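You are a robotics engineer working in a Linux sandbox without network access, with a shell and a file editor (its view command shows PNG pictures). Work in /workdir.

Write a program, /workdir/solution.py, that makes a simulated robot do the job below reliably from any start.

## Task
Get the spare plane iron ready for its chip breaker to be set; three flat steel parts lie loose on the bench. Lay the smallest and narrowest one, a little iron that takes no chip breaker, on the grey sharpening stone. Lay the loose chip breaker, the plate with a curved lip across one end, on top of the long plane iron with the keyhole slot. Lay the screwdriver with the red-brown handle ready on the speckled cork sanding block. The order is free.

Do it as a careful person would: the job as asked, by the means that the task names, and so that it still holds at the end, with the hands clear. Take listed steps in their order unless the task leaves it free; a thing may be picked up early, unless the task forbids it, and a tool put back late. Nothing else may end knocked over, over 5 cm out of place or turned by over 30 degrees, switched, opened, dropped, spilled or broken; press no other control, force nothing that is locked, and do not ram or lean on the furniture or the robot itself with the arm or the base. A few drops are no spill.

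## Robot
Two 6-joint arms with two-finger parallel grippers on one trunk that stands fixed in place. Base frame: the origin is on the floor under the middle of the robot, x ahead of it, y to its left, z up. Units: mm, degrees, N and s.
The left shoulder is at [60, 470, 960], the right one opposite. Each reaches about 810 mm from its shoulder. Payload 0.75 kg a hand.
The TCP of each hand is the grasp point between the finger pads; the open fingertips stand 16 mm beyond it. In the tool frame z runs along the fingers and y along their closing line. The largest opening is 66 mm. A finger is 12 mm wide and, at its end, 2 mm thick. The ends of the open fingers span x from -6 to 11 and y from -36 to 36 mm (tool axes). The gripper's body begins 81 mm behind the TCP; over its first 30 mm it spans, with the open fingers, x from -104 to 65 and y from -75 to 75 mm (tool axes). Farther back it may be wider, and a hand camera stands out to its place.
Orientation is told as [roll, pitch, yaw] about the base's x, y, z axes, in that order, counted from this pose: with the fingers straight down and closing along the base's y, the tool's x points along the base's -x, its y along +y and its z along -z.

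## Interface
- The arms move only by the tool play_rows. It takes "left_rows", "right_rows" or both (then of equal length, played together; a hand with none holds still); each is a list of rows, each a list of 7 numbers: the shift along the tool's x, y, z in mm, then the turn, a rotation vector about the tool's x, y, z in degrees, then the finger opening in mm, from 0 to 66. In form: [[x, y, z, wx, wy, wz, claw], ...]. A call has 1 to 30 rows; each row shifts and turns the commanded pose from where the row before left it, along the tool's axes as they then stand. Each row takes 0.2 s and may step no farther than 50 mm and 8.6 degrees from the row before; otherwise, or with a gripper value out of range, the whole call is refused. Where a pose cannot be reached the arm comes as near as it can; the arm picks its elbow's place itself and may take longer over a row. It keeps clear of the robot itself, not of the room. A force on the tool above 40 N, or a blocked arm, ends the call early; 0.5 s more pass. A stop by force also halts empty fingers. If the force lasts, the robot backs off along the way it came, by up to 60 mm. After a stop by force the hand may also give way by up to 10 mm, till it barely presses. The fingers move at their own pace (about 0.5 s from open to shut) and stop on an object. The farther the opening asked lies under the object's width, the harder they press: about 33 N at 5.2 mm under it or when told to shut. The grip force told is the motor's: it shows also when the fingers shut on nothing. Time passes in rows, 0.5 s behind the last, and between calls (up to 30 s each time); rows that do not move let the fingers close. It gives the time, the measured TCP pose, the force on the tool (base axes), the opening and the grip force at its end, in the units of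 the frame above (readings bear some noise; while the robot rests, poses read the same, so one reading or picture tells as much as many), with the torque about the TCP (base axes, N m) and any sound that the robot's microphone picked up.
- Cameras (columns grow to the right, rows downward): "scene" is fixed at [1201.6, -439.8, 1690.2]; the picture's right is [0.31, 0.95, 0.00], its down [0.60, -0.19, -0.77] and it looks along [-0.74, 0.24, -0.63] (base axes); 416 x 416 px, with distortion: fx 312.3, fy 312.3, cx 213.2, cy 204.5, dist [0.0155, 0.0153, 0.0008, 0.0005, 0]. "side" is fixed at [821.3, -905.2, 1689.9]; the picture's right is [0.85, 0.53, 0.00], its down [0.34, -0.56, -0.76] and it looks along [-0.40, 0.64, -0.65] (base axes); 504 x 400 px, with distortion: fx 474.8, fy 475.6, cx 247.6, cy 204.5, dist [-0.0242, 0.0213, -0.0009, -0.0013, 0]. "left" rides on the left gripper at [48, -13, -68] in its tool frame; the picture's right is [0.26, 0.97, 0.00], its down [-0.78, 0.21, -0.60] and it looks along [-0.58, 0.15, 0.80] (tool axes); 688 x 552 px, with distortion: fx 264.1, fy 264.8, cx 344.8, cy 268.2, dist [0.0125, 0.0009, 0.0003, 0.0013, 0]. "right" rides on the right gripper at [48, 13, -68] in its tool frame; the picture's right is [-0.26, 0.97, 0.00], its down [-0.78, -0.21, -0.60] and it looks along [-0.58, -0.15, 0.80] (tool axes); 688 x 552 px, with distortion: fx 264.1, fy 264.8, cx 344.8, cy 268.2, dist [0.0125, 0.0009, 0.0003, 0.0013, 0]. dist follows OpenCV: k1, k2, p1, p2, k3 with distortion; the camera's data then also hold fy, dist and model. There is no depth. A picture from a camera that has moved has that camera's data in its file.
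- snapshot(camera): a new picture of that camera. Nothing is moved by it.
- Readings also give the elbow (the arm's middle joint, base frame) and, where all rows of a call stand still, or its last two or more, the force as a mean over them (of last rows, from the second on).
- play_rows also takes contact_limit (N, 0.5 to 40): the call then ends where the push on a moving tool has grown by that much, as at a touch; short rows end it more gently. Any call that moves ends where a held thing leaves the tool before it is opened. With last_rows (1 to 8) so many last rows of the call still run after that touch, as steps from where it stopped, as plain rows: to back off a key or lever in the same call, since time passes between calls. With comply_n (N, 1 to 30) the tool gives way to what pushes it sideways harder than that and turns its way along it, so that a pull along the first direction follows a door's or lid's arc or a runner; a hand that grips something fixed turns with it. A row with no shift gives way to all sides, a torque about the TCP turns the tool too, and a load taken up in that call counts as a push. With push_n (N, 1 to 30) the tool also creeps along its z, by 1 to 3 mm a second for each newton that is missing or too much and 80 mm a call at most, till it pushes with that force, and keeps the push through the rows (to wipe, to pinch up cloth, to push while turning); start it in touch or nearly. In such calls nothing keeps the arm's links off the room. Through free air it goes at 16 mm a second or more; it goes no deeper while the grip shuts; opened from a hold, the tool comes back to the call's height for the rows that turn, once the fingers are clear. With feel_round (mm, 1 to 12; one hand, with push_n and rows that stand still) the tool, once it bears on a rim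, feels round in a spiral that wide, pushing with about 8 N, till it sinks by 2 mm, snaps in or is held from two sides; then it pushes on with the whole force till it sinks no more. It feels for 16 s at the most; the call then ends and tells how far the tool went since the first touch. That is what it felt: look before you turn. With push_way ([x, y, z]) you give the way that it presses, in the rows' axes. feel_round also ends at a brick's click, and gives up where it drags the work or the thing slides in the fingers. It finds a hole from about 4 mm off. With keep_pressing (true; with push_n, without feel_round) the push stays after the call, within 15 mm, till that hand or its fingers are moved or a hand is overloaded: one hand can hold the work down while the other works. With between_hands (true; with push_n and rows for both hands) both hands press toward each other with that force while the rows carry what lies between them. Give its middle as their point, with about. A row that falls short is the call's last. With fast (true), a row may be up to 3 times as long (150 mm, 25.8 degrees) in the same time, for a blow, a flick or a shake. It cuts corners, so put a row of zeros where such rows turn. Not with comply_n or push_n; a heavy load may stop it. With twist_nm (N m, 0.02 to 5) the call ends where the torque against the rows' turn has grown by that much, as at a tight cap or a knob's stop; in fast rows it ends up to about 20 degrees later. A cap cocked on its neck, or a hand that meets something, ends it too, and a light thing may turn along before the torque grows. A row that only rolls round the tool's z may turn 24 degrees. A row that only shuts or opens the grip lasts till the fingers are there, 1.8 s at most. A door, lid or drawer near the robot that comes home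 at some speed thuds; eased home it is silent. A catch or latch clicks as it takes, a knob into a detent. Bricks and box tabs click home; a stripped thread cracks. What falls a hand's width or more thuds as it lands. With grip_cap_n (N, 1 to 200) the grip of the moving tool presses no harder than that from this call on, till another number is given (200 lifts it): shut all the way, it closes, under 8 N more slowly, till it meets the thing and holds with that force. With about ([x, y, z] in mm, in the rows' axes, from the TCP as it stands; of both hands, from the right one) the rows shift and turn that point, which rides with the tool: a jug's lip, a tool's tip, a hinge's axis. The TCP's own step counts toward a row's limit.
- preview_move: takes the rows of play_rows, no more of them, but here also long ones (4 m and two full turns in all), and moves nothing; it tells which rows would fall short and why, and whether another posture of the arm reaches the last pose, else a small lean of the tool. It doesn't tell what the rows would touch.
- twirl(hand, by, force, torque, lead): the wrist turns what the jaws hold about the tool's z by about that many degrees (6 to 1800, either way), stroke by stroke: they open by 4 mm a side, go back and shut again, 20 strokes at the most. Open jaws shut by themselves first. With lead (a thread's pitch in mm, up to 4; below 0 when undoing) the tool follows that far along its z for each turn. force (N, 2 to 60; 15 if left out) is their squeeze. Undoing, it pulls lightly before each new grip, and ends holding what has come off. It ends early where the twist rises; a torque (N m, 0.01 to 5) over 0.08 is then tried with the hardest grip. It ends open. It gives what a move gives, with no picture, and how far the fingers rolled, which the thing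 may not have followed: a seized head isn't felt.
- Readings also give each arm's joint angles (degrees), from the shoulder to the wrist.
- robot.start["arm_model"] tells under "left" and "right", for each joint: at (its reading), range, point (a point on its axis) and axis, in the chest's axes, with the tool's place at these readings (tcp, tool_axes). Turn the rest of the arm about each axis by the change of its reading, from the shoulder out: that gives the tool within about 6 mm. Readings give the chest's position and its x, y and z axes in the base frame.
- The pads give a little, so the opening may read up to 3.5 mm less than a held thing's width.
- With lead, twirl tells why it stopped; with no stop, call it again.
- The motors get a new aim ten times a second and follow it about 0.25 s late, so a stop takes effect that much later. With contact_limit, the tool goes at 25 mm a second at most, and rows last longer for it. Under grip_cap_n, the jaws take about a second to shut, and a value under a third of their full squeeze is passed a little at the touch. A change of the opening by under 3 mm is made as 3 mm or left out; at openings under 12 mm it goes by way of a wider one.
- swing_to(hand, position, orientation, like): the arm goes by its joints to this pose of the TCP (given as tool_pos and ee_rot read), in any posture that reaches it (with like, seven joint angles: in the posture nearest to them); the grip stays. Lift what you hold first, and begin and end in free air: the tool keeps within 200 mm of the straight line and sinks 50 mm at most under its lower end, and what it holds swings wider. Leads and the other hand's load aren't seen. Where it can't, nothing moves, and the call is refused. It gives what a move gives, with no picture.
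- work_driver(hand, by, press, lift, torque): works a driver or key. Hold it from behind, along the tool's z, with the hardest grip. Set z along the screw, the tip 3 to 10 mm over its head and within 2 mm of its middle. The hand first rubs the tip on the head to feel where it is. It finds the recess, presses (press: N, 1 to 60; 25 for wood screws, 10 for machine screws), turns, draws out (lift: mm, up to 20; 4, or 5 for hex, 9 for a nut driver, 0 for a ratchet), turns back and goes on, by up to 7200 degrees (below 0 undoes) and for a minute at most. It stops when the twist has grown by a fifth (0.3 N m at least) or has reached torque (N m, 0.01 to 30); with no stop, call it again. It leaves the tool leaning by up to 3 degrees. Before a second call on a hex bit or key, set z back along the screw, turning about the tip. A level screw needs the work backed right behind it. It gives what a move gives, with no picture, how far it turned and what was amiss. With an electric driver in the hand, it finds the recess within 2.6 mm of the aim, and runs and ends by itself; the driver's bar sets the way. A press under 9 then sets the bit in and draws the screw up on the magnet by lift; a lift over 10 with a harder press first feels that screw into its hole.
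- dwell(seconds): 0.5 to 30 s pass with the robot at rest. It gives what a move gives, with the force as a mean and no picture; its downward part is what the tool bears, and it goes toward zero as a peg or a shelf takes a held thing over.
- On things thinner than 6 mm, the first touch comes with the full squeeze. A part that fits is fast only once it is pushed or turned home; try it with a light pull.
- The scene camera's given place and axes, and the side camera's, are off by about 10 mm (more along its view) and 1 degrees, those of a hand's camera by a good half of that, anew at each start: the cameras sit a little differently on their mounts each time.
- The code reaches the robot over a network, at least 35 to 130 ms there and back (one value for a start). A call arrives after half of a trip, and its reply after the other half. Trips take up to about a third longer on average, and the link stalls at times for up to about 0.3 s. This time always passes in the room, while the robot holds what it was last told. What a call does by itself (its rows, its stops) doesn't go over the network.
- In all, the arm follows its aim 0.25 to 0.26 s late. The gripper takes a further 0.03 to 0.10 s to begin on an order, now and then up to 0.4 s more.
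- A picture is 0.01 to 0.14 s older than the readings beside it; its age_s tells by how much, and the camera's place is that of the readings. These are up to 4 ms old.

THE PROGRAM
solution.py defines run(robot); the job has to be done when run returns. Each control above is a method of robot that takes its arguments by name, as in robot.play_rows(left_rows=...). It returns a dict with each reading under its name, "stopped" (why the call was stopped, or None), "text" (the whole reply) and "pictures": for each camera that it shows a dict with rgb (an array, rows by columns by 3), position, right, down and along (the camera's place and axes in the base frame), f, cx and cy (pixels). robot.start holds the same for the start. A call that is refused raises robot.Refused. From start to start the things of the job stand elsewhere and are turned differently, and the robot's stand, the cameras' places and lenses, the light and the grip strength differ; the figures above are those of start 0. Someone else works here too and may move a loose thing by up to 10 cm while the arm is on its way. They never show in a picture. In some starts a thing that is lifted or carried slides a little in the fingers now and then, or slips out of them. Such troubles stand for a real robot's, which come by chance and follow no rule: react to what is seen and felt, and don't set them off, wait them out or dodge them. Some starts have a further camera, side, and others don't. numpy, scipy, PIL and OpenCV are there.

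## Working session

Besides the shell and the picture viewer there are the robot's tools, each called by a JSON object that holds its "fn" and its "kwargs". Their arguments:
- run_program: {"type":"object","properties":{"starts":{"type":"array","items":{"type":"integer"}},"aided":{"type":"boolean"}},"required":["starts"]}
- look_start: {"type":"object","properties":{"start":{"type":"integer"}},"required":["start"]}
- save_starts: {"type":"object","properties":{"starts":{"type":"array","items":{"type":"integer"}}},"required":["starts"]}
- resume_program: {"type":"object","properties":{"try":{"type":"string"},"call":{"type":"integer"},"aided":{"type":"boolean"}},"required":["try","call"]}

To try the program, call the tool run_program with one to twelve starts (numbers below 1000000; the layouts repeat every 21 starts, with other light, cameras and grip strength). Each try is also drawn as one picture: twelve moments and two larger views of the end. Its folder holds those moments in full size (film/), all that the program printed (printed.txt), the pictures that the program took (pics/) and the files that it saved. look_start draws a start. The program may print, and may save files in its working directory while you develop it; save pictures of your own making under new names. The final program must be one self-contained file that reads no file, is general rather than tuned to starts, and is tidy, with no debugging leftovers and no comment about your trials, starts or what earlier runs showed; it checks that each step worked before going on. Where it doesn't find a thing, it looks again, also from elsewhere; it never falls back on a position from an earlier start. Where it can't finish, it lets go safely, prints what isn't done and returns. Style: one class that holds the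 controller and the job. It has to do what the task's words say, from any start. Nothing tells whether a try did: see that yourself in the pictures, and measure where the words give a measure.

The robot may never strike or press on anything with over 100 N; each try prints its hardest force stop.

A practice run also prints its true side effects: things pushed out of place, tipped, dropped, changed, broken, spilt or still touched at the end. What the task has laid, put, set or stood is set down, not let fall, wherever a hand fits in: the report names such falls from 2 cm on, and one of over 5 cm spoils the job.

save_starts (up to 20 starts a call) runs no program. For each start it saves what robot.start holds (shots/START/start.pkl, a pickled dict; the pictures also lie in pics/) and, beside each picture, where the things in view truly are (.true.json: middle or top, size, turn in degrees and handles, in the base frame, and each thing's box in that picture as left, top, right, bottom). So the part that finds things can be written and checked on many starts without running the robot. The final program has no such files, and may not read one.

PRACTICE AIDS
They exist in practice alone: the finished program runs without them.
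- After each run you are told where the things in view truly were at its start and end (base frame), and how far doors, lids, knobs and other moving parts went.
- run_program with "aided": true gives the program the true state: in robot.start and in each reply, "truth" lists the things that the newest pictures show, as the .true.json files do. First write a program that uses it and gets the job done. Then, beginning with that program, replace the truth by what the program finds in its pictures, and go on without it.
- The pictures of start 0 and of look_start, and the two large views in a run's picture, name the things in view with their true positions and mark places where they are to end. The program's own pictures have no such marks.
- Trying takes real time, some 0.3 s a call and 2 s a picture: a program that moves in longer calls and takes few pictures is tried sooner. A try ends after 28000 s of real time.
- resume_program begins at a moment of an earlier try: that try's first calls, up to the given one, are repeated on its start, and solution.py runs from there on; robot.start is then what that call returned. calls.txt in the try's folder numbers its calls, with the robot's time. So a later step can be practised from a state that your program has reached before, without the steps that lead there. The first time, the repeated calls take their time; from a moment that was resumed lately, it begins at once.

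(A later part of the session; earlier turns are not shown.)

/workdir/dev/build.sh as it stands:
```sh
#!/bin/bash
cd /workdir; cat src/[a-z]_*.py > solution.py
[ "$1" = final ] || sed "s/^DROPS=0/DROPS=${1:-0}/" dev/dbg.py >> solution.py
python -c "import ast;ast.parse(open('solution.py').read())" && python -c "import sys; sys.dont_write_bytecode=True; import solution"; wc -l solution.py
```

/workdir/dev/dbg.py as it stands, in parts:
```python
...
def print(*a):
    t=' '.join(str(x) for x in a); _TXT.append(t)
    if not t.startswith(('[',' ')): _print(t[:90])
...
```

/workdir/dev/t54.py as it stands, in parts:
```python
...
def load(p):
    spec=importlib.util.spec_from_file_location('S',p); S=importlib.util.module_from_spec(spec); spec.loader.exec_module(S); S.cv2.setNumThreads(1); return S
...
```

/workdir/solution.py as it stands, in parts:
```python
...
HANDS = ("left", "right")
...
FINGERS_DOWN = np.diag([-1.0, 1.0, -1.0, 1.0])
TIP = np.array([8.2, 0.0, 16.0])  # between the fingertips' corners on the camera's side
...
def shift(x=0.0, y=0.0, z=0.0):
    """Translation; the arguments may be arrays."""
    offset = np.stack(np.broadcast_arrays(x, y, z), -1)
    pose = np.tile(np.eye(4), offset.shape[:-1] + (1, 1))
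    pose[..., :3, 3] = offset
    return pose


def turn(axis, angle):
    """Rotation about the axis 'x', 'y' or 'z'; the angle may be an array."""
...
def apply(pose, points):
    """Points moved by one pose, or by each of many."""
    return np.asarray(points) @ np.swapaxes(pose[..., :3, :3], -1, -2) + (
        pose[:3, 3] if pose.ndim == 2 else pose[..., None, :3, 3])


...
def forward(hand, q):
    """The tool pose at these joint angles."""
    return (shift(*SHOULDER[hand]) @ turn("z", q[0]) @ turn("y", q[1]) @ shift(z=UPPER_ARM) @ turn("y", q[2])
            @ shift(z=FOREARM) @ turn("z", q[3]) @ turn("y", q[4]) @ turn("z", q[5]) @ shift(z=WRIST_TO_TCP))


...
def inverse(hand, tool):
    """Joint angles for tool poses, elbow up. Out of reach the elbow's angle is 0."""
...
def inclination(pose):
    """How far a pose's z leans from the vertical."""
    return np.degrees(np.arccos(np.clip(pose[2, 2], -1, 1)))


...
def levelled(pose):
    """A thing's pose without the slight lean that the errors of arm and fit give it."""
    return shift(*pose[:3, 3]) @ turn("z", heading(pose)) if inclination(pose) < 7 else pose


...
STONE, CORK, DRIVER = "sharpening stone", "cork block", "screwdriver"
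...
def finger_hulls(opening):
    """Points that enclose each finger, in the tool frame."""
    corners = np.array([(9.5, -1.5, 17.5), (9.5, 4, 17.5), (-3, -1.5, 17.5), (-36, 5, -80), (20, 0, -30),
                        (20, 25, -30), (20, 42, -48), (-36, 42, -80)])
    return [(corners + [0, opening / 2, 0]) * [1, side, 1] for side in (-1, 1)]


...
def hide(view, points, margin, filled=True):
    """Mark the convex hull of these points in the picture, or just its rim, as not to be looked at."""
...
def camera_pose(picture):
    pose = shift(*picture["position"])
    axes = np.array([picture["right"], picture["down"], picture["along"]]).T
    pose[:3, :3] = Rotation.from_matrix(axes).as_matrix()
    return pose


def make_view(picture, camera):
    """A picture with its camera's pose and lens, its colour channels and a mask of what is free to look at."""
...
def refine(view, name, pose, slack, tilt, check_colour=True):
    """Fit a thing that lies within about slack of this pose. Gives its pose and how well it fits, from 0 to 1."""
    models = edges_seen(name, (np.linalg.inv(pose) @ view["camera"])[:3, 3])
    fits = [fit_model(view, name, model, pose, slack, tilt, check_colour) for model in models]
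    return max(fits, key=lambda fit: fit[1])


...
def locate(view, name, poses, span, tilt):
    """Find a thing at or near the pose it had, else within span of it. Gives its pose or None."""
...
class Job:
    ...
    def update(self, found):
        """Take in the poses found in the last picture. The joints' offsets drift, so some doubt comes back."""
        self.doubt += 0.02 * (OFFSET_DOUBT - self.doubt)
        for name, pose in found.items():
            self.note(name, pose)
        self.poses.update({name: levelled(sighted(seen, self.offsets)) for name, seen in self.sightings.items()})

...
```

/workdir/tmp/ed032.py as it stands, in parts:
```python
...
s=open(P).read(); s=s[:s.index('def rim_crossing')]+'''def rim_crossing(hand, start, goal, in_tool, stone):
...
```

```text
truly, parts that move: spare chip breaker screw turns from 0 (shut) to 180 (open) degrees: 179.9 at the start, 178.7 to 180 on the way, 179.4 at the end; smoothing plane lateral lever turns from -24 (shut) to 24 (open) degrees: 0 at the start, 0 to 0 on the way, 0 at the end; smoothing plane cam lever turns from 0 (shut) to 95 (open) degrees: -0 at the start, -0 to -0 on the way, -0 at the end; smoothing plane depth wheel turns from -120 (shut) to 240 (open) degrees: 60 at the start, 60 to 60 on the way, 60 at the end; jack plane cam lever turns from 0 (shut) to 95 (open) degrees: -0 at the start, -0 to -0 on the way, -0 at the end; jack plane lateral lever turns from -24 (shut) to 24 (open) degrees: 0 at the start, 0 to 0 on the way, 0 at the end; jack plane depth wheel turns from -120 (shut) to 240 (open) degrees: 60 at the start, 60 to 60 on the way, 60 at the end; short jack plane depth wheel turns from -120 (shut) to 240 (open) degrees: 60 at the start, 60 to 60 on the way, 60 at the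 end
transfer failed: stopped in row 7 (right hand): the held thing left the tool
transfer failed: stopped in row 5 (left hand): the held thing left the tool
transfer failed: stopped in row 9 (right hand): the held thing left the tool
done

start 2028: the program ran to its end; ended at 132 s after 89 calls; force stops 0; side effects: none; picture: runs/037_start2028/film.png
truly, at the start (base frame, mm): block plane iron middle [604.0, -53.0, 881.0], turned -63.0 degrees; diamond sharpening stone middle [629.0, -251.0, 893.0], turned 89.0 degrees; spare chip breaker middle [490.0, 73.0, 888.0], turned 0.0 degrees; spare iron middle [554.0, -132.0, 881.0], turned -63.0 degrees; chip breaker screwdriver middle [465.0, 333.0, 890.0], turned 124.0 degrees; sanding block middle [679.0, 155.0, 895.0], turned 7.0 degrees
truly, at the end (base frame, mm): block plane iron middle [593.0, -243.0, 907.0], turned -92.0 degrees; diamond sharpening stone middle [629.0, -251.0, 893.0], turned 89.0 degrees; spare chip breaker middle [550.0, -136.0, 891.0], turned -64.0 degrees; spare iron middle [554.0, -132.0, 881.0], turned -63.0 degrees; chip breaker screwdriver middle [691.0, 151.0, 920.0], turned 76.0 degrees; sanding block middle [679.0, 155.0, 895.0], turned 7.0 degrees; smoothing plane lateral lever middle [565.0, -515.0, 985.0], turned to 0.0 degrees (shut -24.0, open 24.0); smoothing plane cam lever middle [562.0, -538.0, 988.0], turned to -0.0 degrees (shut 0.0, open 95.0); smoothing plane iron middle [558.0, -559.0, 950.0], turned -8.0 degrees; smoothing plane depth wheel middle [560.0, -546.0, 914.0], turned to 60.0 degrees (shut -120.0, open 240.0); smoothing plane middle [557.0, -566.0, 942.0], turned -8.0 degrees; smoothing plane lever cap middle [555.0,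 -585.0, 939.0], turned -8.0 degrees; smoothing plane chip breaker middle [555.0, -583.0, 932.0], turned -8.0 degrees; beeswax block middle [610.0, 350.0, 891.0], turned 70.0 degrees; jack plane cam lever middle [663.0, -515.0, 988.0], turned to -0.0 degrees (shut 0.0, open 95.0); jack plane iron middle [659.0, -535.0, 950.0], turned -9.0 degrees
truly, parts that move: smoothing plane lateral lever turns from -24 (shut) to 24 (open) degrees: 0 at the start, 0 to 0 on the way, 0 at the end; jack plane lateral lever turns from -24 (shut) to 24 (open) degrees: 0 at the start, 0 to 0 on the way, 0 at the end; jack plane depth wheel turns from -120 (shut) to 240 (open) degrees: 60 at the start, 60 to 60 on the way, 60 at the end; spare chip breaker screw turns from 0 (shut) to 180 (open) degrees: 179.9 at the start, 179.9 to 180 on the way, 180 at the end; smoothing plane cam lever turns from 0 (shut) to 95 (open) degrees: -0 at the start, -0 to -0 on the way, -0 at the end; short jack plane depth wheel turns from -120 (shut) to 240 (open) degrees: 60 at the start, 60 to 60 on the way, 60 at the end; short jack plane cam lever turns from 0 (shut) to 95 (open) degrees: -0 at the start, -0 to -0 on the way, -0 at the end; short jack plane lateral lever turns from -24 (shut) to 24 (open) degrees: 0 at the start, 0 to 0 on the way, 0 at the end
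done

start 2029: the program ran to its end; ended at 161 s after 118 calls; force stops 0; side effects: none; picture: runs/037_start2029/film.png
truly, at the start (base frame, mm): block plane iron middle [440.0, -59.0, 881.0], turned 66.0 degrees; diamond sharpening stone middle [540.0, -270.0, 893.0], turned 90.0 degrees; spare chip breaker middle [440.0, 73.0, 888.0], turned 0.0 degrees; spare iron middle [504.0, -132.0, 881.0], turned -63.0 degrees; chip breaker screwdriver middle [560.0, 218.0, 890.0], turned 50.0 degrees; sanding block middle [535.0, 63.0, 895.0], turned 108.0 degrees; spare chip breaker screw middle [440.0, 92.0, 883.0], turned to 179.9 degrees (shut 0.0, open 180.0); smoothing plane lateral lever middle [515.0, -515.0, 985.0], turned to 0.0 degrees (shut -24.0, open 24.0); beeswax block middle [560.0, 350.0, 891.0], turned 70.0 degrees; smoothing plane cam lever middle [512.0, -538.0, 988.0], turned to -0.0 degrees (shut 0.0, open 95.0)
truly, at the end (base frame, mm): block plane iron middle [494.0, -282.0, 907.0], turned 89.0 degrees; diamond sharpening stone middle [540.0, -270.0, 893.0], turned 90.0 degrees; spare chip breaker middle [498.0, -140.0, 890.0], turned -63.0 degrees; spare iron middle [504.0, -136.0, 881.0], turned -63.0 degrees; chip breaker screwdriver middle [539.0, 53.0, 920.0], turned 27.0 degrees; sanding block middle [540.0, 65.0, 895.0], turned 107.0 degrees; smoothing plane lateral lever middle [515.0, -515.0, 985.0], turned to 0.0 degrees (shut -24.0, open 24.0); smoothing plane cam lever middle [512.0, -538.0, 988.0], turned to -0.0 degrees (shut 0.0, open 95.0); smoothing plane iron middle [508.0, -559.0, 950.0], turned -8.0 degrees; smoothing plane depth wheel middle [510.0, -546.0, 914.0], turned to 60.0 degrees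 (shut -120.0, open 240.0); smoothing plane middle [507.0, -566.0, 942.0], turned -8.0 degrees; smoothing plane lever cap middle [505.0, -585.0, 939.0], turned -8.0 degrees; jack plane lateral lever middle [616.0, -492.0, 986.0], turned to 0.0 degrees (shut -24.0, open 24.0); smoothing plane chip breaker middle [505.0, -583.0, 932.0], turned -8.0 degrees; jack plane cam lever middle [613.0, -515.0, 988.0], turned to -0.0 degrees (shut 0.0, open 95.0); beeswax block middle [560.0, 350.0, 891.0], turned 70.0 degrees
truly, parts that move: spare chip breaker screw turns from 0 (shut) to 180 (open) degrees: 179.9 at the start, 179.5 to 180 on the way, 179.9 at the end; smoothing plane lateral lever turns from -24 (shut) to 24 (open) degrees: 0 at the start, 0 to 0 on the way, 0 at the end; smoothing plane cam lever turns from 0 (shut) to 95 (open) degrees: -0 at the start, -0 to -0 on the way, -0 at the end; smoothing plane depth wheel turns from -120 (shut) to 240 (open) degrees: 60 at the start, 60 to 60 on the way, 60 at the end; jack plane lateral lever turns from -24 (shut) to 24 (open) degrees: 0 at the start, 0 to 0 on the way, 0 at the end; jack plane cam lever turns from 0 (shut) to 95 (open) degrees: -0 at the start, -0 to -0 on the way, -0 at the end; short jack plane depth wheel turns from -120 (shut) to 240 (open) degrees: 60 at the start, 60 to 60 on the way, 60 at the end; jack plane depth wheel turns from -120 (shut) to 240 (open) degrees: 60 at the start, 60 to 60 on the way, 60 at the end
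transfer failed: stopped in row 11 (right hand): the held thing left the tool
transfer failed: stopped in row 17 (right hand): the held thing left the tool
done

start 2030: the program ran to its end; ended at 208 s after 144 calls; force stops 0; side effects: none; picture: runs/037_start2030/film.png
truly, at the start (base frame, mm): block plane iron middle [487.0, -3.0, 881.0], turned -49.0 degrees; diamond sharpening stone middle [553.0, -232.0, 893.0], turned -91.0 degrees; spare chip breaker middle [440.0, 123.0, 888.0], turned 0.0 degrees; spare iron middle [504.0, -82.0, 881.0], turned -63.0 degrees; chip breaker screwdriver middle [418.0, 284.0, 890.0], turned -45.0 degrees; sanding block middle [609.0, 126.0, 895.0], turned 1.0 degrees; spare chip breaker screw middle [440.0, 142.0, 883.0], turned to 179.9 degrees (shut 0.0, open 180.0); beeswax block middle [560.0, 400.0, 891.0], turned 70.0 degrees; smoothing plane lateral lever middle [515.0, -465.0, 985.0], turned to 0.0 degrees (shut -24.0, open 24.0)
truly, at the end (base frame, mm): block plane iron middle [552.0, -224.0, 907.0], turned -91.0 degrees; diamond sharpening stone middle [553.0, -232.0, 893.0], turned -91.0 degrees; spare chip breaker middle [497.0, -84.0, 891.0], turned -63.0 degrees; spare iron middle [503.0, -78.0, 881.0], turned -63.0 degrees; chip breaker screwdriver middle [674.0, 104.0, 920.0], turned 73.0 degrees; sanding block middle [609.0, 126.0, 895.0], turned 2.0 degrees; smoothing plane lateral lever middle [515.0, -465.0, 985.0], turned to 0.0 degrees (shut -24.0, open 24.0); smoothing plane cam lever middle [512.0, -488.0, 988.0], turned to -0.0 degrees (shut 0.0, open 95.0); smoothing plane iron middle [508.0, -509.0, 950.0], turned -8.0 degrees; smoothing plane lever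 cap middle [505.0, -535.0, 939.0], turned -8.0 degrees; smoothing plane middle [507.0, -516.0, 942.0], turned -8.0 degrees; smoothing plane depth wheel middle [510.0, -496.0, 914.0], turned to 60.0 degrees (shut -120.0, open 240.0); smoothing plane chip breaker middle [505.0, -533.0, 932.0], turned -8.0 degrees; jack plane cam lever middle [613.0, -465.0, 988.0], turned to -0.0 degrees (shut 0.0, open 95.0); beeswax block middle [560.0, 400.0, 891.0], turned 70.0 degrees; jack plane iron middle [609.0, -485.0, 950.0], turned -9.0 degrees
truly, parts that move: spare chip breaker screw turns from 0 (shut) to 180 (open) degrees: 179.9 at the start, 179.3 to 180 on the way, 179.4 at the end; smoothing plane lateral lever turns from -24 (shut) to 24 (open) degrees: 0 at the start, 0 to 0 on the way, 0 at the end; smoothing plane cam lever turns from 0 (shut) to 95 (open) degrees: -0 at the start, -0 to -0 on the way, -0 at the end; smoothing plane depth wheel turns from -120 (shut) to 240 (open) degrees: 60 at the start, 60 to 60 on the way, 60 at the end; jack plane cam lever turns from 0 (shut) to 95 (open) degrees: -0 at the start, -0 to -0 on the way, -0 at the end; short jack plane cam lever turns from 0 (shut) to 95 (open) degrees: -0 at the start, -0 to -0 on the way, -0 at the end; jack plane lateral lever turns from -24 (shut) to 24 (open) degrees: 0 at the start, 0 to 0 on the way, 0 at the end; jack plane depth wheel turns from -120 (shut) to 240 (open) degrees: 60 at the start, 60 to 60 on the way, 60 at the end
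done

start 2031: the program ran to its end; ended at 201 s after 134 calls; force stops 0; side effects: none; picture: runs/037_start2031/film.png
truly, at the start (base frame, mm): block plane iron middle [453.0, -7.0, 881.0], turned -118.0 degrees; diamond sharpening stone middle [500.0, -233.0, 893.0], turned 88.0 degrees; spare chip breaker middle [440.0, 123.0, 888.0], turned 0.0 degrees; spare iron middle [504.0, -82.0, 881.0], turned -63.0 degrees; chip breaker screwdriver middle [456.0, 312.0, 890.0], turned -82.0 degrees; sanding block middle [589.0, 49.0, 895.0], turned -10.0 degrees; smoothing plane lateral lever middle [515.0, -465.0, 985.0], turned to 0.0 degrees (shut -24.0, open 24.0)
truly, at the end (base frame, mm): block plane iron middle [499.0, -231.0, 907.0], turned -92.0 degrees; diamond sharpening stone middle [500.0, -233.0, 893.0], turned 87.0 degrees; spare chip breaker middle [496.0, -84.0, 891.0], turned -63.0 degrees; spare iron middle [504.0, -82.0, 881.0], turned -63.0 degrees; chip breaker screwdriver middle [604.0, 49.0, 920.0], turned 70.0 degrees; sanding block middle [590.0, 48.0, 895.0], turned -10.0 degrees; smoothing plane lateral lever middle [515.0, -465.0, 985.0], turned to 0.0 degrees (shut -24.0, open 24.0); smoothing plane cam lever middle [512.0, -488.0, 988.0], turned to -0.0 degrees (shut 0.0, open 95.0); smoothing plane iron middle [508.0, -509.0, 950.0], turned -8.0 degrees; smoothing plane lever cap middle [505.0, -535.0, 939.0], turned -8.0 degrees; smoothing plane middle [507.0, -516.0, 942.0], turned -8.0 degrees; smoothing plane depth wheel middle [510.0, -496.0, 914.0], turned to 60.0 degrees (shut -120.0, open 240.0); smoothing plane chip breaker middle [505.0, -533.0, 932.0], turned -8.0 degrees; jack plane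 cam lever middle [613.0, -465.0, 988.0], turned to -0.0 degrees (shut 0.0, open 95.0); beeswax block middle [560.0, 400.0, 891.0], turned 70.0 degrees; jack plane iron middle [609.0, -485.0, 950.0], turned -9.0 degrees
truly, parts that move: smoothing plane lateral lever turns from -24 (shut) to 24 (open) degrees: 0 at the start, 0 to 0 on the way, 0 at the end; smoothing plane depth wheel turns from -120 (shut) to 240 (open) degrees: 60 at the start, 60 to 60 on the way, 60 at the end; jack plane cam lever turns from 0 (shut) to 95 (open) degrees: -0 at the start, -0 to -0 on the way, -0 at the end; spare chip breaker screw turns from 0 (shut) to 180 (open) degrees: 179.9 at the start, 179.9 to 180 on the way, 179.9 at the end; smoothing plane cam lever turns from 0 (shut) to 95 (open) degrees: -0 at the start, -0 to -0 on the way, -0 at the end; short jack plane depth wheel turns from -120 (shut) to 240 (open) degrees: 60 at the start, 60 to 60 on the way, 60 at the end; short jack plane cam lever turns from 0 (shut) to 95 (open) degrees: -0 at the start, -0 to -0 on the way, -0 at the end; short jack plane lateral lever turns from -24 (shut) to 24 (open) degrees: 0 at the start, 0 to 0 on the way, 0 at the end
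transfer failed: it has moved
done

start 2032: the program ran to its end; ended at 175 s after 117 calls; force stops 0; side effects: none; picture: runs/037_start2032/film.png
truly, at the start (base frame, mm): block plane iron middle [510.0, 30.0, 881.0], turned -59.0 degrees; diamond sharpening stone middle [559.0, -168.0, 893.0], turned 98.0 degrees; spare chip breaker middle [440.0, 173.0, 888.0], turned 0.0 degrees; spare iron middle [504.0, -32.0, 881.0], turned -63.0 degrees; chip breaker screwdriver middle [483.0, 310.0, 890.0], turned 92.0 degrees; sanding block middle [549.0, 165.0, 895.0], turned -14.0 degrees; spare chip breaker screw middle [440.0, 192.0, 883.0], turned to 179.9 degrees (shut 0.0, open 180.0); beeswax block middle [560.0, 450.0, 891.0], turned 70.0 degrees; smoothing plane lateral lever middle [515.0, -415.0, 985.0], turned to 0.0 degrees (shut -24.0, open 24.0)
truly, at the end (base frame, mm): block plane iron middle [559.0, -167.0, 907.0], turned -83.0 degrees; diamond sharpening stone middle [559.0, -168.0, 893.0], turned 98.0 degrees; spare chip breaker middle [494.0, -36.0, 890.0], turned -63.0 degrees; spare iron middle [504.0, -32.0, 881.0], turned -63.0 degrees; chip breaker screwdriver middle [563.0, 160.0, 920.0], turned 75.0 degrees; sanding block middle [549.0, 165.0, 895.0], turned -14.0 degrees; smoothing plane cam lever middle [512.0, -438.0, 988.0], turned to -0.0 degrees (shut 0.0, open 95.0); smoothing plane lateral lever middle [515.0, -415.0, 985.0], turned to 0.0 degrees (shut -24.0, open 24.0); smoothing plane iron middle [508.0, -459.0, 950.0], turned -8.0 degrees; smoothing plane lever cap middle [505.0, -485.0, 939.0], turned -8.0 degrees; smoothing plane chip breaker middle [505.0, -483.0, 932.0], turned -8.0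 degrees; smoothing plane middle [507.0, -466.0, 942.0], turned -8.0 degrees; smoothing plane depth wheel middle [510.0, -446.0, 914.0], turned to 60.0 degrees (shut -120.0, open 240.0); jack plane cam lever middle [613.0, -415.0, 988.0], turned to -0.0 degrees (shut 0.0, open 95.0); jack plane lateral lever middle [616.0, -392.0, 986.0], turned to 0.0 degrees (shut -24.0, open 24.0); beeswax block middle [560.0, 450.0, 891.0], turned 70.0 degrees
truly, parts that move: spare chip breaker screw turns from 0 (shut) to 180 (open) degrees: 179.9 at the start, 179.9 to 180 on the way, 180 at the end; smoothing plane lateral lever turns from -24 (shut) to 24 (open) degrees: 0 at the start, 0 to 0 on the way, 0 at the end; jack plane lateral lever turns from -24 (shut) to 24 (open) degrees: 0 at the start, 0 to 0 on the way, 0 at the end; jack plane depth wheel turns from -120 (shut) to 240 (open) degrees: 60 at the start, 60 to 60 on the way, 60 at the end; smoothing plane cam lever turns from 0 (shut) to 95 (open) degrees: -0 at the start, -0 to -0 on the way, -0 at the end; jack plane cam lever turns from 0 (shut) to 95 (open) degrees: -0 at the start, -0 to -0 on the way, -0 at the end; smoothing plane depth wheel turns from -120 (shut) to 240 (open) degrees: 60 at the start, 60 to 60 on the way, 60 at the end; short jack plane depth wheel turns from -120 (shut) to 240 (open) degrees: 60 at the start, 60 to 60 on the way, 60 at the end
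done
```

```bash
cd /workdir && python3 - <<'E'
from PIL import Image, ImageDraw
import glob
im=Image.new('RGB',(344*5,276*3+416))
fs=sorted(glob.glob('runs/037_start2030/pics/*_left.png'))[-15:]
for i,f in enumerate(fs):
    a=Image.open(f).convert('RGB').resize((344,276)); ImageDraw.Draw(a).text((4,4),f[-13:],fill=(255,255,0)); im.paste(a,((i%5)*344,(i//5)*276))
for j,r in enumerate(('2030','2029')):
    f=sorted(glob.glob(f'runs/037_start{r}/film/*.png'))[-1]; a=Image.open(f).convert('RGB'); w,h=a.size
    a=a.crop((0,int(h*.42),w,int(h*.92))).resize((832,416),Image.LANCZOS); ImageDraw.Draw(a).text((4,4),r,fill=(255,255,0)); im.paste(a,(j*850,828))
im.save('tmp/m2030.png')
E
tail -45 runs/037_start2030/calls.txt | tr '\n' ';'; grep -n "def goals" -A28 solution.py; grep -n "def plan_goal" -A22 solution.py
```

```text
100 147.8 s snapshot;101 148.8 s play_rows;102 148.8 s snapshot;103 155.4 s play_rows;104 155.5 s snapshot;105 157.8 s play_rows;106 159.2 s play_rows;107 160.5 s play_rows;108 162.3 s play_rows;109 163.4 s play_rows;110 163.5 s snapshot;111 166.3 s play_rows;112 166.4 s snapshot;113 169.3 s play_rows;114 170.5 s play_rows;115 170.5 s snapshot;116 172.4 s play_rows;117 173.4 s play_rows;118 174.3 s play_rows;119 175.3 s play_rows;120 176.2 s play_rows;121 176.3 s snapshot;122 177.9 s play_rows;123 178.8 s play_rows;124 179.8 s play_rows;125 180.7 s play_rows;126 180.8 s snapshot;127 182.6 s play_rows;128 182.6 s snapshot;129 184.5 s play_rows;130 184.6 s snapshot;131 186.6 s play_rows;132 186.6 s snapshot;133 188.8 s play_rows;134 190.1 s play_rows;135 191.1 s play_rows;136 192.8 s play_rows;137 194.2 s play_rows;138 194.2 s snapshot;139 199.9 s play_rows;140 202.5 s play_rows;141 202.5 s snapshot;142 204.4 s play_rows;143 204.5 s snapshot;144 208.0 s play_rows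;390:def plan_goal(hand, part, grips, target_pose, obstacles):
391-    """For each grip the cheapest way to lay the part on its target: its cost and its index in GOALS."""
392-    poses, cost = GOALS[part]
393-    total = cost + pose_cost(hand, (target_pose @ poses)[None] @ grips[:, None], part, obstacles)
394-    return total.min(1), total.argmin(1)
395-
396-
397-def relay_spots(part, front, obstacles):
398-    """Poses for the part on the bench between the arms, away from everything else, and what each costs."""
399-    x, y, yaw = combinations(front + np.arange(EDGE_MARGIN, 145, 10), range(-120, 181, 12), range(0, 360, 15)).T
400-    poses = shift(x, y, BENCH_Z) @ turn("z", yaw)
401-    inside = apply(poses, outline(part))[..., 0].min(1) - front
402-    apart = np.array([distances(part, pose, obstacles).min() for pose in poses])
403-    usable = (apart > 8) & (inside > -20)
404-    return poses[usable], (excess(25 - apart, 8) + excess(15 - inside, 12))[usable]
405-
406-
407-def obstacle_points(poses, *left_out):
408-    return np.vstack([apply(pose, BULK[name]) for name, pose in poses.items() if name not in left_out]
409-                     + [np.zeros((1, 3))])
410-
411-
412-def pick_costs(part, pose, obstacles):
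```

View /workdir/tmp/m2030.png

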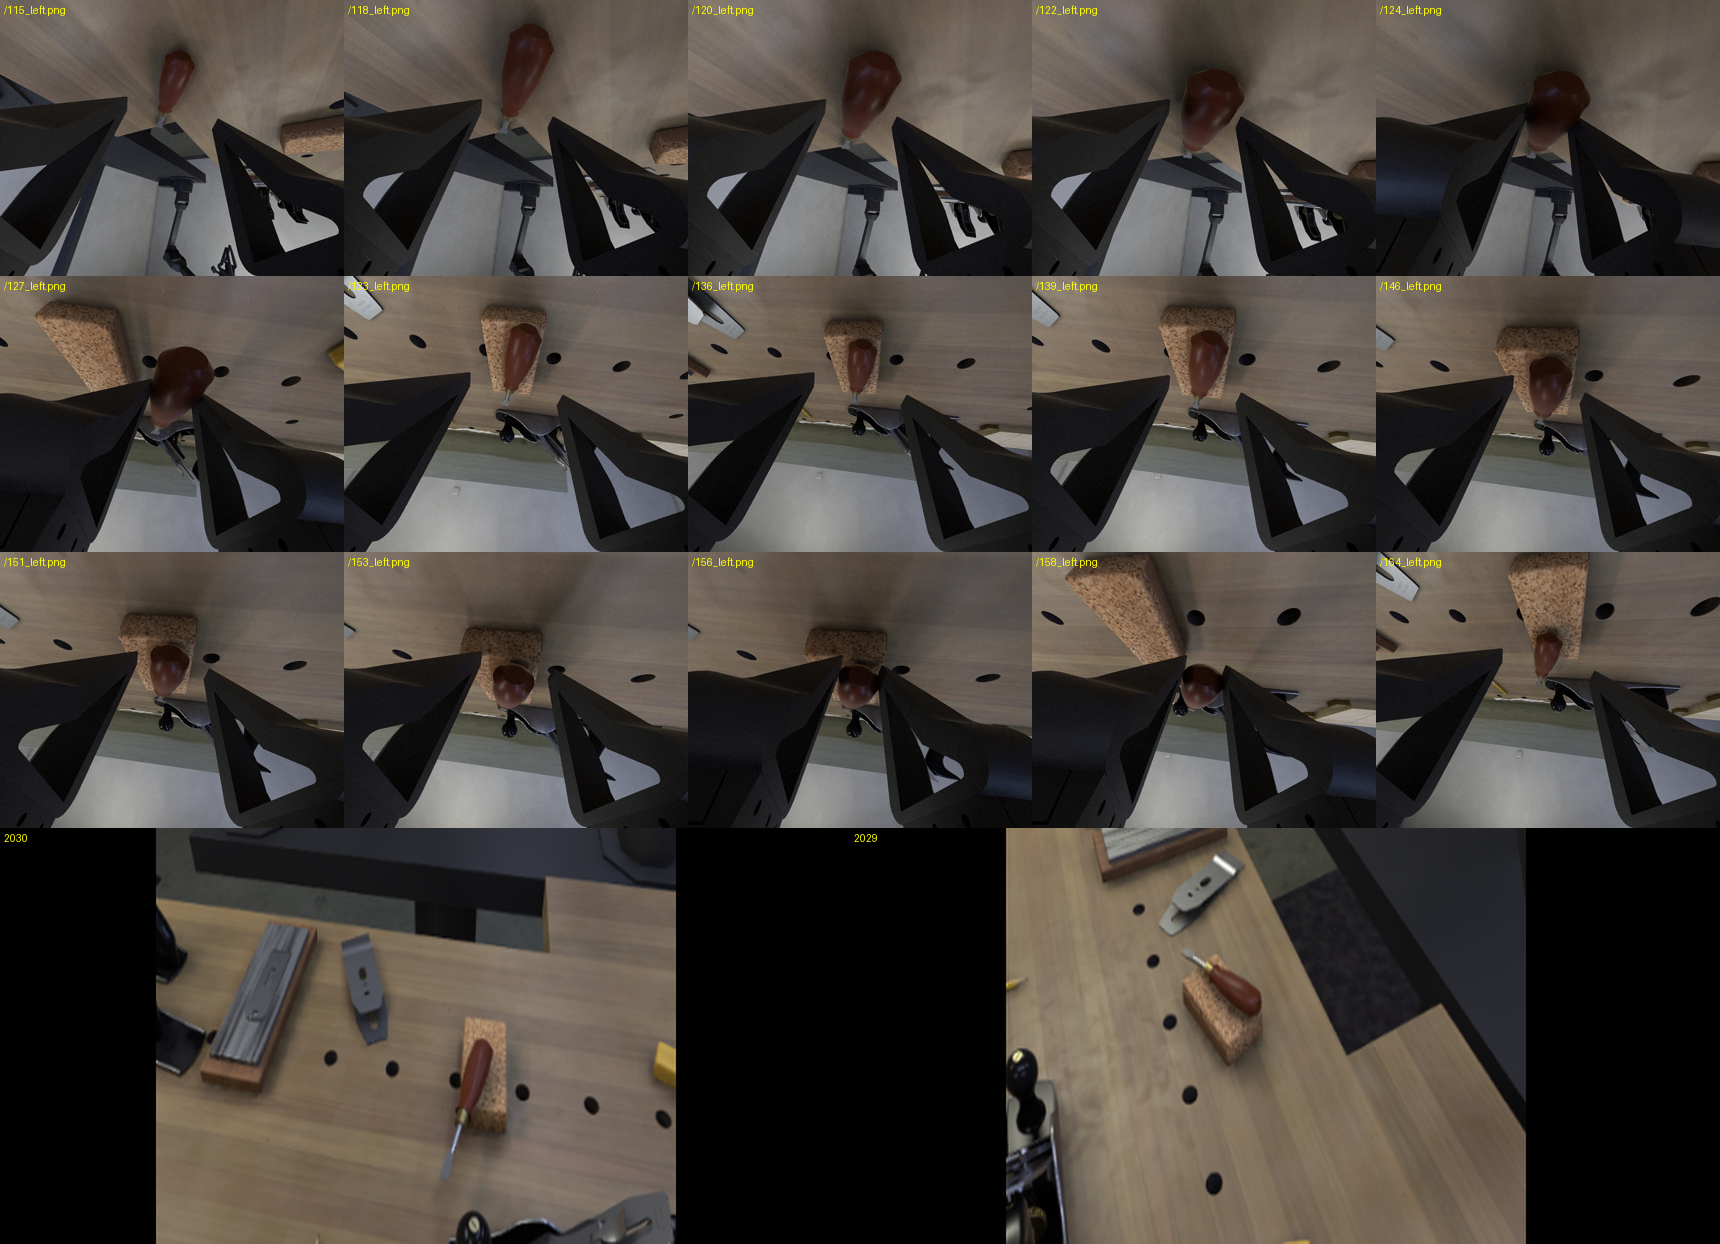

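```bash
cd /workdir && dev/build.sh 0 && python3 - <<'E'
from PIL import Image, ImageDraw
import glob
fs=sorted(glob.glob('runs/037_start2029/pics/*_right.png'))
fs=fs[:16]+fs[-2:]
im=Image.new('RGB',(275*6,220*3))
for i,f in enumerate(fs):
    a=Image.open(f).convert('RGB').resize((275,220)); ImageDraw.Draw(a).text((4,4),f[-13:],fill=(255,255,0)); im.paste(a,((i%6)*275,(i//6)*220))
im.save('tmp/m2029.png')
E
sed -n 345,389p final_v3.py
```

```text
1602 solution.py
    to_body = np.linalg.norm(local - np.clip(local, [-104, -75, -200], [65, 75, -81]), axis=-1).min(-1, initial=99)
    to_camera = np.linalg.norm(local - camera, axis=-1).min(-1, initial=99) - 22
    heights = apply(tools, [camera, (65, 0, -81), (-104, 0, -81)])[..., 2] - BENCH_Z - [22, 0, 0]
    return np.minimum(np.minimum(to_body, to_camera), heights.min(-1))


def pose_cost(hand, tools, part, obstacles):
    """The cost of gripping or releasing the part at these tool poses."""
    cost = strain(hand, tools)
    for index in np.array_split(np.flatnonzero(np.isfinite(cost)), cost.size // 500 + 1):
        chosen = tools.reshape(-1, 4, 4)[index]
        gaps = free_gaps(chosen, GRIP_WIDTH[part] / 2, obstacles)
        clearance = body_clearance(hand, chosen, obstacles)
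        cost.flat[index] += (CROWDING_COST[part] * excess(11 - gaps, 3).sum(-1)
                             + np.where(clearance > 8, excess(25 - clearance, 10), np.inf))
    return cost


def goal_poses(part):
    """Ways for a part to lie on its target, in the target's frame, and what each costs."""
    target = JOBS[part]
    if part == BREAKER:
        x, yaw, cost = np.array([(-8, 0, 0), (-19, 0, 7), (8, 180, 8), (-12, 180, 12)], float).T
        return shift(x, 0.0, PLACE_HEIGHT[target]) @ turn("z", yaw), cost
    x, y, yaw = combinations(range(-40, 41, 10), (-8, 0, 8), range(0, 360, 10)).T
    footing = np.array(FOOTING[part])
    poses = shift(x, y, PLACE_HEIGHT[target]) @ turn("z", yaw) @ shift(-footing[:, 0].mean())
    margin = (np.array(HALF_OUTLINE[target][1][:2]) - np.abs(apply(poses, footing)[..., :2])).min((1, 2))
    cost = excess(18 - margin, 5) + (poses[:, :2, 3] ** 2).sum(1) / 25 ** 2 + 2 * np.sin(np.radians(yaw)) ** 2
    return poses[margin > 3], cost[margin > 3]


GOALS = {part: goal_poses(part) for part in JOBS}


def grip_options(part):
    """The ways to hold a part, as (side, tilt, offset), and what each costs."""
    offsets = {SMALL: range(-30, 31, 10), BREAKER: (-38, -20, -10, 0, 10, 20, 32), DRIVER: range(-10, 21, 10)}[part]
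    options = combinations((0, 180), range(5, 46, 5), offsets)
    return options, excess(options[:, 1] - 10, 14) + (options[:, 2] / 15) ** 2


GRIPS = {part: grip_options(part) for part in JOBS}
```

{"fn": "run_program", "kwargs": {"starts": [2030]}}

```text
start 2030: the program ran to its end; ended at 163 s after 109 calls; force stops 0; side effects: none; picture: runs/038_start2030/film.png
truly, at the start (base frame, mm): block plane iron middle [487.0, -3.0, 881.0], turned -49.0 degrees; diamond sharpening stone middle [553.0, -232.0, 893.0], turned -91.0 degrees; spare chip breaker middle [440.0, 123.0, 888.0], turned 0.0 degrees; spare iron middle [504.0, -82.0, 881.0], turned -63.0 degrees; chip breaker screwdriver middle [418.0, 284.0, 890.0], turned -45.0 degrees; sanding block middle [609.0, 126.0, 895.0], turned 1.0 degrees; spare chip breaker screw middle [440.0, 142.0, 883.0], turned to 179.9 degrees (shut 0.0, open 180.0); beeswax block middle [560.0, 400.0, 891.0], turned 70.0 degrees; smoothing plane lateral lever middle [515.0, -465.0, 985.0], turned to 0.0 degrees (shut -24.0, open 24.0)
truly, at the end (base frame, mm): block plane iron middle [551.0, -224.0, 907.0], turned -92.0 degrees; diamond sharpening stone middle [553.0, -232.0, 893.0], turned -91.0 degrees; spare chip breaker middle [496.0, -84.0, 891.0], turned -63.0 degrees; spare iron middle [504.0, -82.0, 881.0], turned -63.0 degrees; chip breaker screwdriver middle [614.0, 127.0, 920.0], turned 81.0 degrees; sanding block middle [609.0, 126.0, 895.0], turned 1.0 degrees; smoothing plane lateral lever middle [515.0, -465.0, 985.0], turned to 0.0 degrees (shut -24.0, open 24.0); smoothing plane cam lever middle [512.0, -488.0, 988.0], turned to -0.0 degrees (shut 0.0, open 95.0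); smoothing plane iron middle [508.0, -509.0, 950.0], turned -8.0 degrees; smoothing plane lever cap middle [505.0, -535.0, 939.0], turned -8.0 degrees; smoothing plane middle [507.0, -516.0, 942.0], turned -8.0 degrees; smoothing plane depth wheel middle [510.0, -496.0, 914.0], turned to 60.0 degrees (shut -120.0, open 240.0); smoothing plane chip breaker middle [505.0, -533.0, 932.0], turned -8.0 degrees; jack plane cam lever middle [613.0, -465.0, 988.0], turned to -0.0 degrees (shut 0.0, open 95.0); beeswax block middle [560.0, 400.0, 891.0], turned 70.0 degrees; jack plane iron middle [609.0, -485.0, 950.0], turned -9.0 degrees
truly, parts that move: spare chip breaker screw turns from 0 (shut) to 180 (open) degrees: 179.9 at the start, 178.8 to 179.9 on the way, 178.8 at the end; smoothing plane lateral lever turns from -24 (shut) to 24 (open) degrees: 0 at the start, 0 to 0 on the way, 0 at the end; smoothing plane cam lever turns from 0 (shut) to 95 (open) degrees: -0 at the start, -0 to -0 on the way, -0 at the end; jack plane cam lever turns from 0 (shut) to 95 (open) degrees: -0 at the start, -0 to -0 on the way, -0 at the end; smoothing plane depth wheel turns from -120 (shut) to 240 (open) degrees: 60 at the start, 60 to 60 on the way, 60 at the end; short jack plane cam lever turns from 0 (shut) to 95 (open) degrees: -0 at the start, -0 to -0 on the way, -0 at the end; jack plane lateral lever turns from -24 (shut) to 24 (open) degrees: 0 at the start, 0 to 0 on the way, 0 at the end; jack plane depth wheel turns from -120 (shut) to 240 (open) degrees: 60 at the start, 60 to 60 on the way, 60 at the end
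transfer failed: it has moved
done
```

View /workdir/tmp/m2029.png

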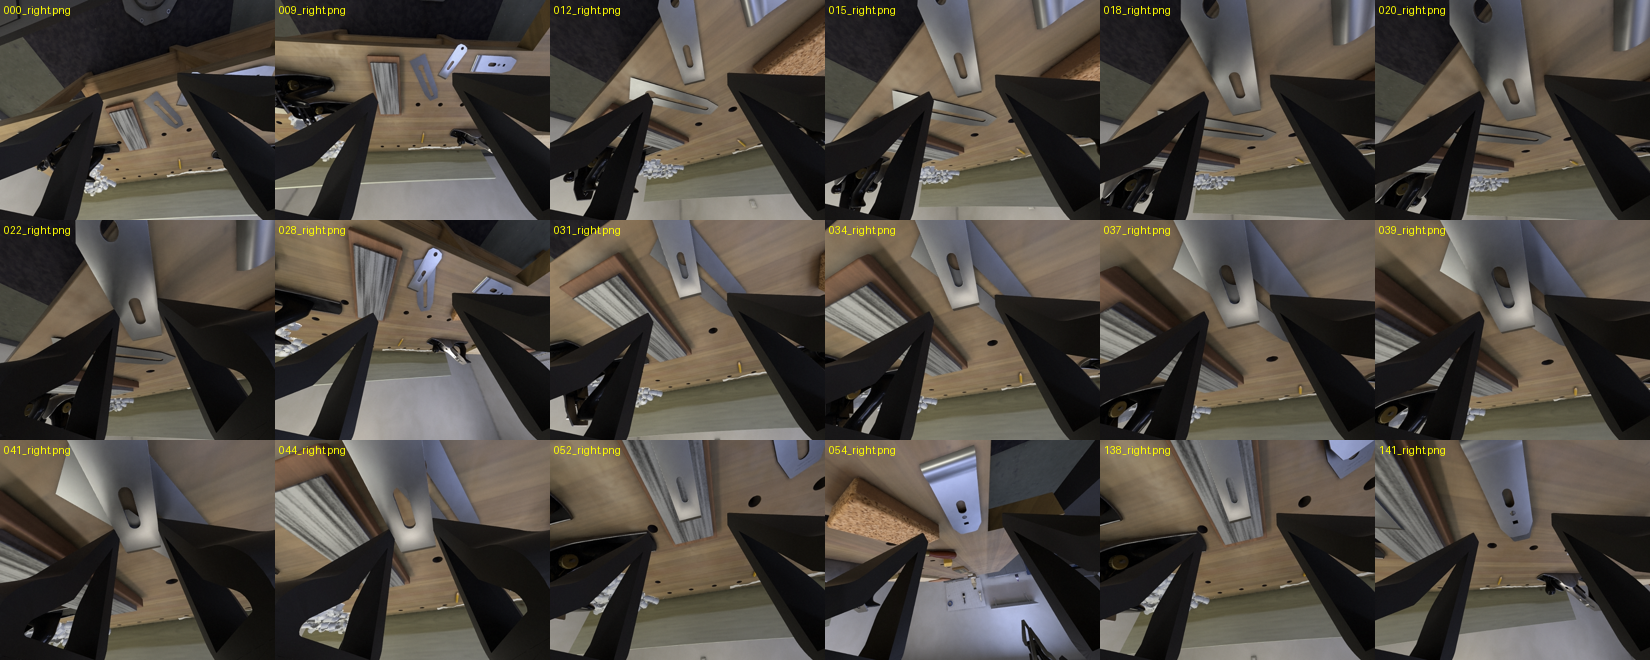

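```bash
cd /workdir && cp final_v3.py solution.py; grep -n "screwdri\|held q\|== " runs/038_start2030/dbg.txt | tail -28 | cut -c1-190; grep "see l" runs/038_start2030/dbg.txt | tail -1; grep "see r" runs/038_start2030/dbg.txt | tail -1
cat > dev/t55.py <<'E'
import sys,json,pickle,importlib.util,glob
sys.dont_write_bytecode=True
import numpy as np
from PIL import Image
np.set_printoptions(precision=1,suppress=True,linewidth=200)
spec=importlib.util.spec_from_file_location('S',sys.argv[1]); S=importlib.util.module_from_spec(spec); spec.loader.exec_module(S)
globals().update({k:v for k,v in vars(S).items() if not k.startswith('__')})
D='/workdir/runs/037_start2030/pics/'; G='/workdir/runs/038_start2030/'
def pic(n):
    p=json.load(open(D+n+'.json')); p['rgb']=np.array(Image.open(D+n+'.png').convert('RGB')); return p
L=pickle.load(open(G+'log.pkl','rb'))['views']
mount={r['hand']:np.linalg.inv(r['view']['tool'])@r['view']['camera'] for r in L}
given={}; off={}
for h in HANDS:
    R=[r for r in L if r['hand']==h]
    given[h]=np.linalg.inv(forward(h,R[0]['q_read']))@camera_pose(json.load(open(sorted(glob.glob(G+'pics/*_%s.json'%h))[1])))
    off[h]=inverse(h,R[-1]['view']['tool'])-R[-1]['q_read']
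def view(n,opening=66):
    p=pic(n); h=n.split('_')[1]; q=inverse(h,camera_pose(p)@np.linalg.inv(given[h])); T=forward(h,q+off[h])
    v=dict(make_view(p,T@mount[h]),tool=T)
    for hull in finger_hulls(opening): hide(v,apply(T,hull),3)
    return v
poses=dict(L[-1]['before']); first=[r['found'][DRIVER] for r in L if DRIVER in r['found']][1]
if __name__=='__main__':
    P=dict(poses); P[DRIVER]=levelled(first)
    for n,w in(('115',66),('118',51),('120',51),('122',51),('124',29),('133',66),('136',66),('139',51),('146',51),('151',51),('153',51),('156',25),('164',66)):
        v=view(n+'_left',w); T=v['tool']
        if n=='133': P[DRIVER]=shift(650,115,910)@turn('z',165)
        if n=='164': P[DRIVER]=shift(676,106,910)@turn('z',163)
        out=[]
        for dx in(0,15,30,-15,-30):
            f=locate(v,DRIVER,{**P,DRIVER:P[DRIVER]@shift(dx)},0,1.5)
            out.append('none' if f is None else '%s q%.2f'%(f[:3,3],refine(v,DRIVER,f,3,1.5)[1]))
            if dx==0 and f is not None: g=levelled(f)
        P[DRIVER]=g
        print(n,'tip',apply(T,TIP),'tilt %.0f'%inclination(T@FINGERS_DOWN),'tip in part',apply(np.linalg.inv(g)@T,TIP),'|',' '.join(out))
E
python3 dev/t55.py final_v3.py
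```

```text
95:[ 53  80.4] == inspect chip breaker
100:[ 56  86.9] == inspect chip breaker
104:[ 58  90.7] == grasp chip breaker
117:[ 70 101.2] held q1.00 [-0.7 -0.1  0.3  0.5  0.1  0. ] tip in part [-9.6  0.1  2.8] r tip [445.5  47.1 882. ] dir 89 F [-11.5 -13.9   7.7] w 49.8
118:[ 70 101.2] == aim 
119:[ 72 105.3] held q0.93 [-0.1 -0.1 -0.3  0.2 -0.2 -0. ] tip in part [-9.5  0.3  3.1] r tip [463.1   6.1 938.1] dir 28 F [-15.5 -22.4  -6.1] w 49.8
122:[ 72 105.3] == set_down 
126:[ 76 112.2] == inspect chip breaker
131:[ 78 113.5] == survey 
138:[ 80 116.3] == survey 
139:  plan screwdriver 2.4 left [180.  25.  10.] None
140:[ 81 119.5] == inspect screwdriver
142:        screwdriv q0.93 at [413.1 279.9 878.1  45. ] d [-4.3  0.4  1.1 -0.1] lean [0.  0.8]
143:  plan screwdriver 0.4 left [180.  25.  10.] None
144:[ 83 124.3] == grasp screwdriver
148:        screwdriv q0.93 at [413.9 281.1 879.2  44.9] d [ 1.4  0.3  1.1 -0. ] lean [0.  0.5]
152:        screwdriv q0.92 at [413.9 280.9 879.4  44.9] d [-0.1 -0.1  0.2 -0.1] lean [0.  0.6]
154:        screwdriv q0.92 at [414.1 280.9 879.3  44.9] d [ 0.1 -0.1 -0.1 -0. ] lean [0.  0.6]
156:[ 93 133.0] held q0.93 [ 0.3  0.3  1.1  0.   0.3 -0.3] tip in part [41.4  0.1  5.1] l tip [443.7 310.2 884.1] dir -135 F [-11.5   1.7   1.7] w 30.3
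157:[ 93 133.0] == aim 
158:[ 95 139.7] held q0.97 [ 0.4  0.1  0.3 -0.  -0.1 -0. ] tip in part [41.  -0.   4.7] l tip [567.7 185.3 942.3] dir -8 F [-20.2  14.   -5.7] w 30.3
161:[ 95 139.7] == set_down 
165:[ 99 145.8] == inspect screwdriver
168:        screwdriv q0.87 at [611.4 122.9 911.3 171.9] d [-2.1  0.3 -0.3  0.4] lean [0.  0.8]
169:[101 147.2] == survey 
173:[104 153.2] == survey 
178:[106 155.4] == survey 
182:        (screwdriv q0.73)
[101 147.2] see l tip [545.1 133.4 982.5] dir -8 F [ 24.  -18.    3.2] w 66.0 tw [ 0.2  0.1 -0.3 -1.3  1.3 -1.2] mt 0.99
[108 158.1] see r tip [ 442.1 -132.6 1064.3] dir 41 F [ -1.3   0.  -10.2] w 64.8 tw [ 0.8  0.2 -0.1 -3.1  2.   2.6] mt 0.88
115 tip [463.7 329.9 952.8] tilt 25 tip in part [71.5  1.2 74.4] | [414.  278.5 878.4] q0.93 [414.  278.5 878.3] q0.93 [414.  278.5 878.4] q0.93 [413.7 278.2 878. ] q0.93 [413.7 278.2 878. ] q0.93
118 tip [443.  306.2 924.3] tilt 25 tip in part [39.4 -1.  44.8] | [414.4 279.  879.5] q0.95 [414.5 279.1 879.6] q0.95 [414.5 279.1 879.6] q0.95 [414.5 279.1 879.6] q0.95 [414.4 279.  879.5] q0.95
120 tip [442.8 306.6 897.8] tilt 25 tip in part [39.3 -0.3 18. ] | [414.8 279.1 879.8] q0.92 [414.9 279.2 879.8] q0.95 [414.7 279.1 879.8] q0.91 [414.7 279.1 879.8] q0.91 [414.8 279.1 879.8] q0.92
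122 tip [444.  306.7 884.8] tilt 25 tip in part [40.4 -1.   5. ] | [414.7 278.7 879.8] q0.90 [414.9 278.9 879.8] q0.90 [414.7 278.7 879.8] q0.90 [414.9 278.9 879.8] q0.90 [414.7 278.7 879.8] q0.90
124 tip [443.8 307.1 884. ] tilt 25 tip in part [40.2 -0.   4.4] | [415.1 278.8 879.7] q0.95 [415.1 278.8 879.7] q0.95 [415.1 278.8 879.7] q0.95 [415.1 278.9 879.7] q0.95 [398.5 262.9 873.1] q0.81
133 tip [553.5 133.1 979.5] tilt 24 tip in part [  -3.9 -200.9   99.8] | none [618.8 123.7 910.5] q0.82 [617.3 124.3 910.6] q0.76 none none
136 tip [534.1 141.1 979.8] tilt 30 tip in part [ -12.  -181.6  100.2] | none none none none none
139 tip [557.4 135.7 957.3] tilt 30 tip in part [   0.8 -201.8   77.6] | none none none none none
146 tip [559.  134.5 930.9] tilt 29 tip in part [   1.1 -203.8   51.2] | none none none none none
151 tip [549.1 138.  929.2] tilt 30 tip in part [  -3.5 -194.3   49.5] | none none none none none
153 tip [547.9 136.  913.1] tilt 30 tip in part [  -5.8 -194.9   33.4] | none none none none none
156 tip [548.1 135.5 912.4] tilt 31 tip in part [  -6.1 -195.4   32.7] | none none none none none
164 tip [573.3 129.3 973.7] tilt 30 tip in part [101.5  -0.8  61.8] | [670.6 100.3 911.9] q0.91 none none [688.5  95.6 906.8] q0.72 [685.3  94.6 908.2] q0.70
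```

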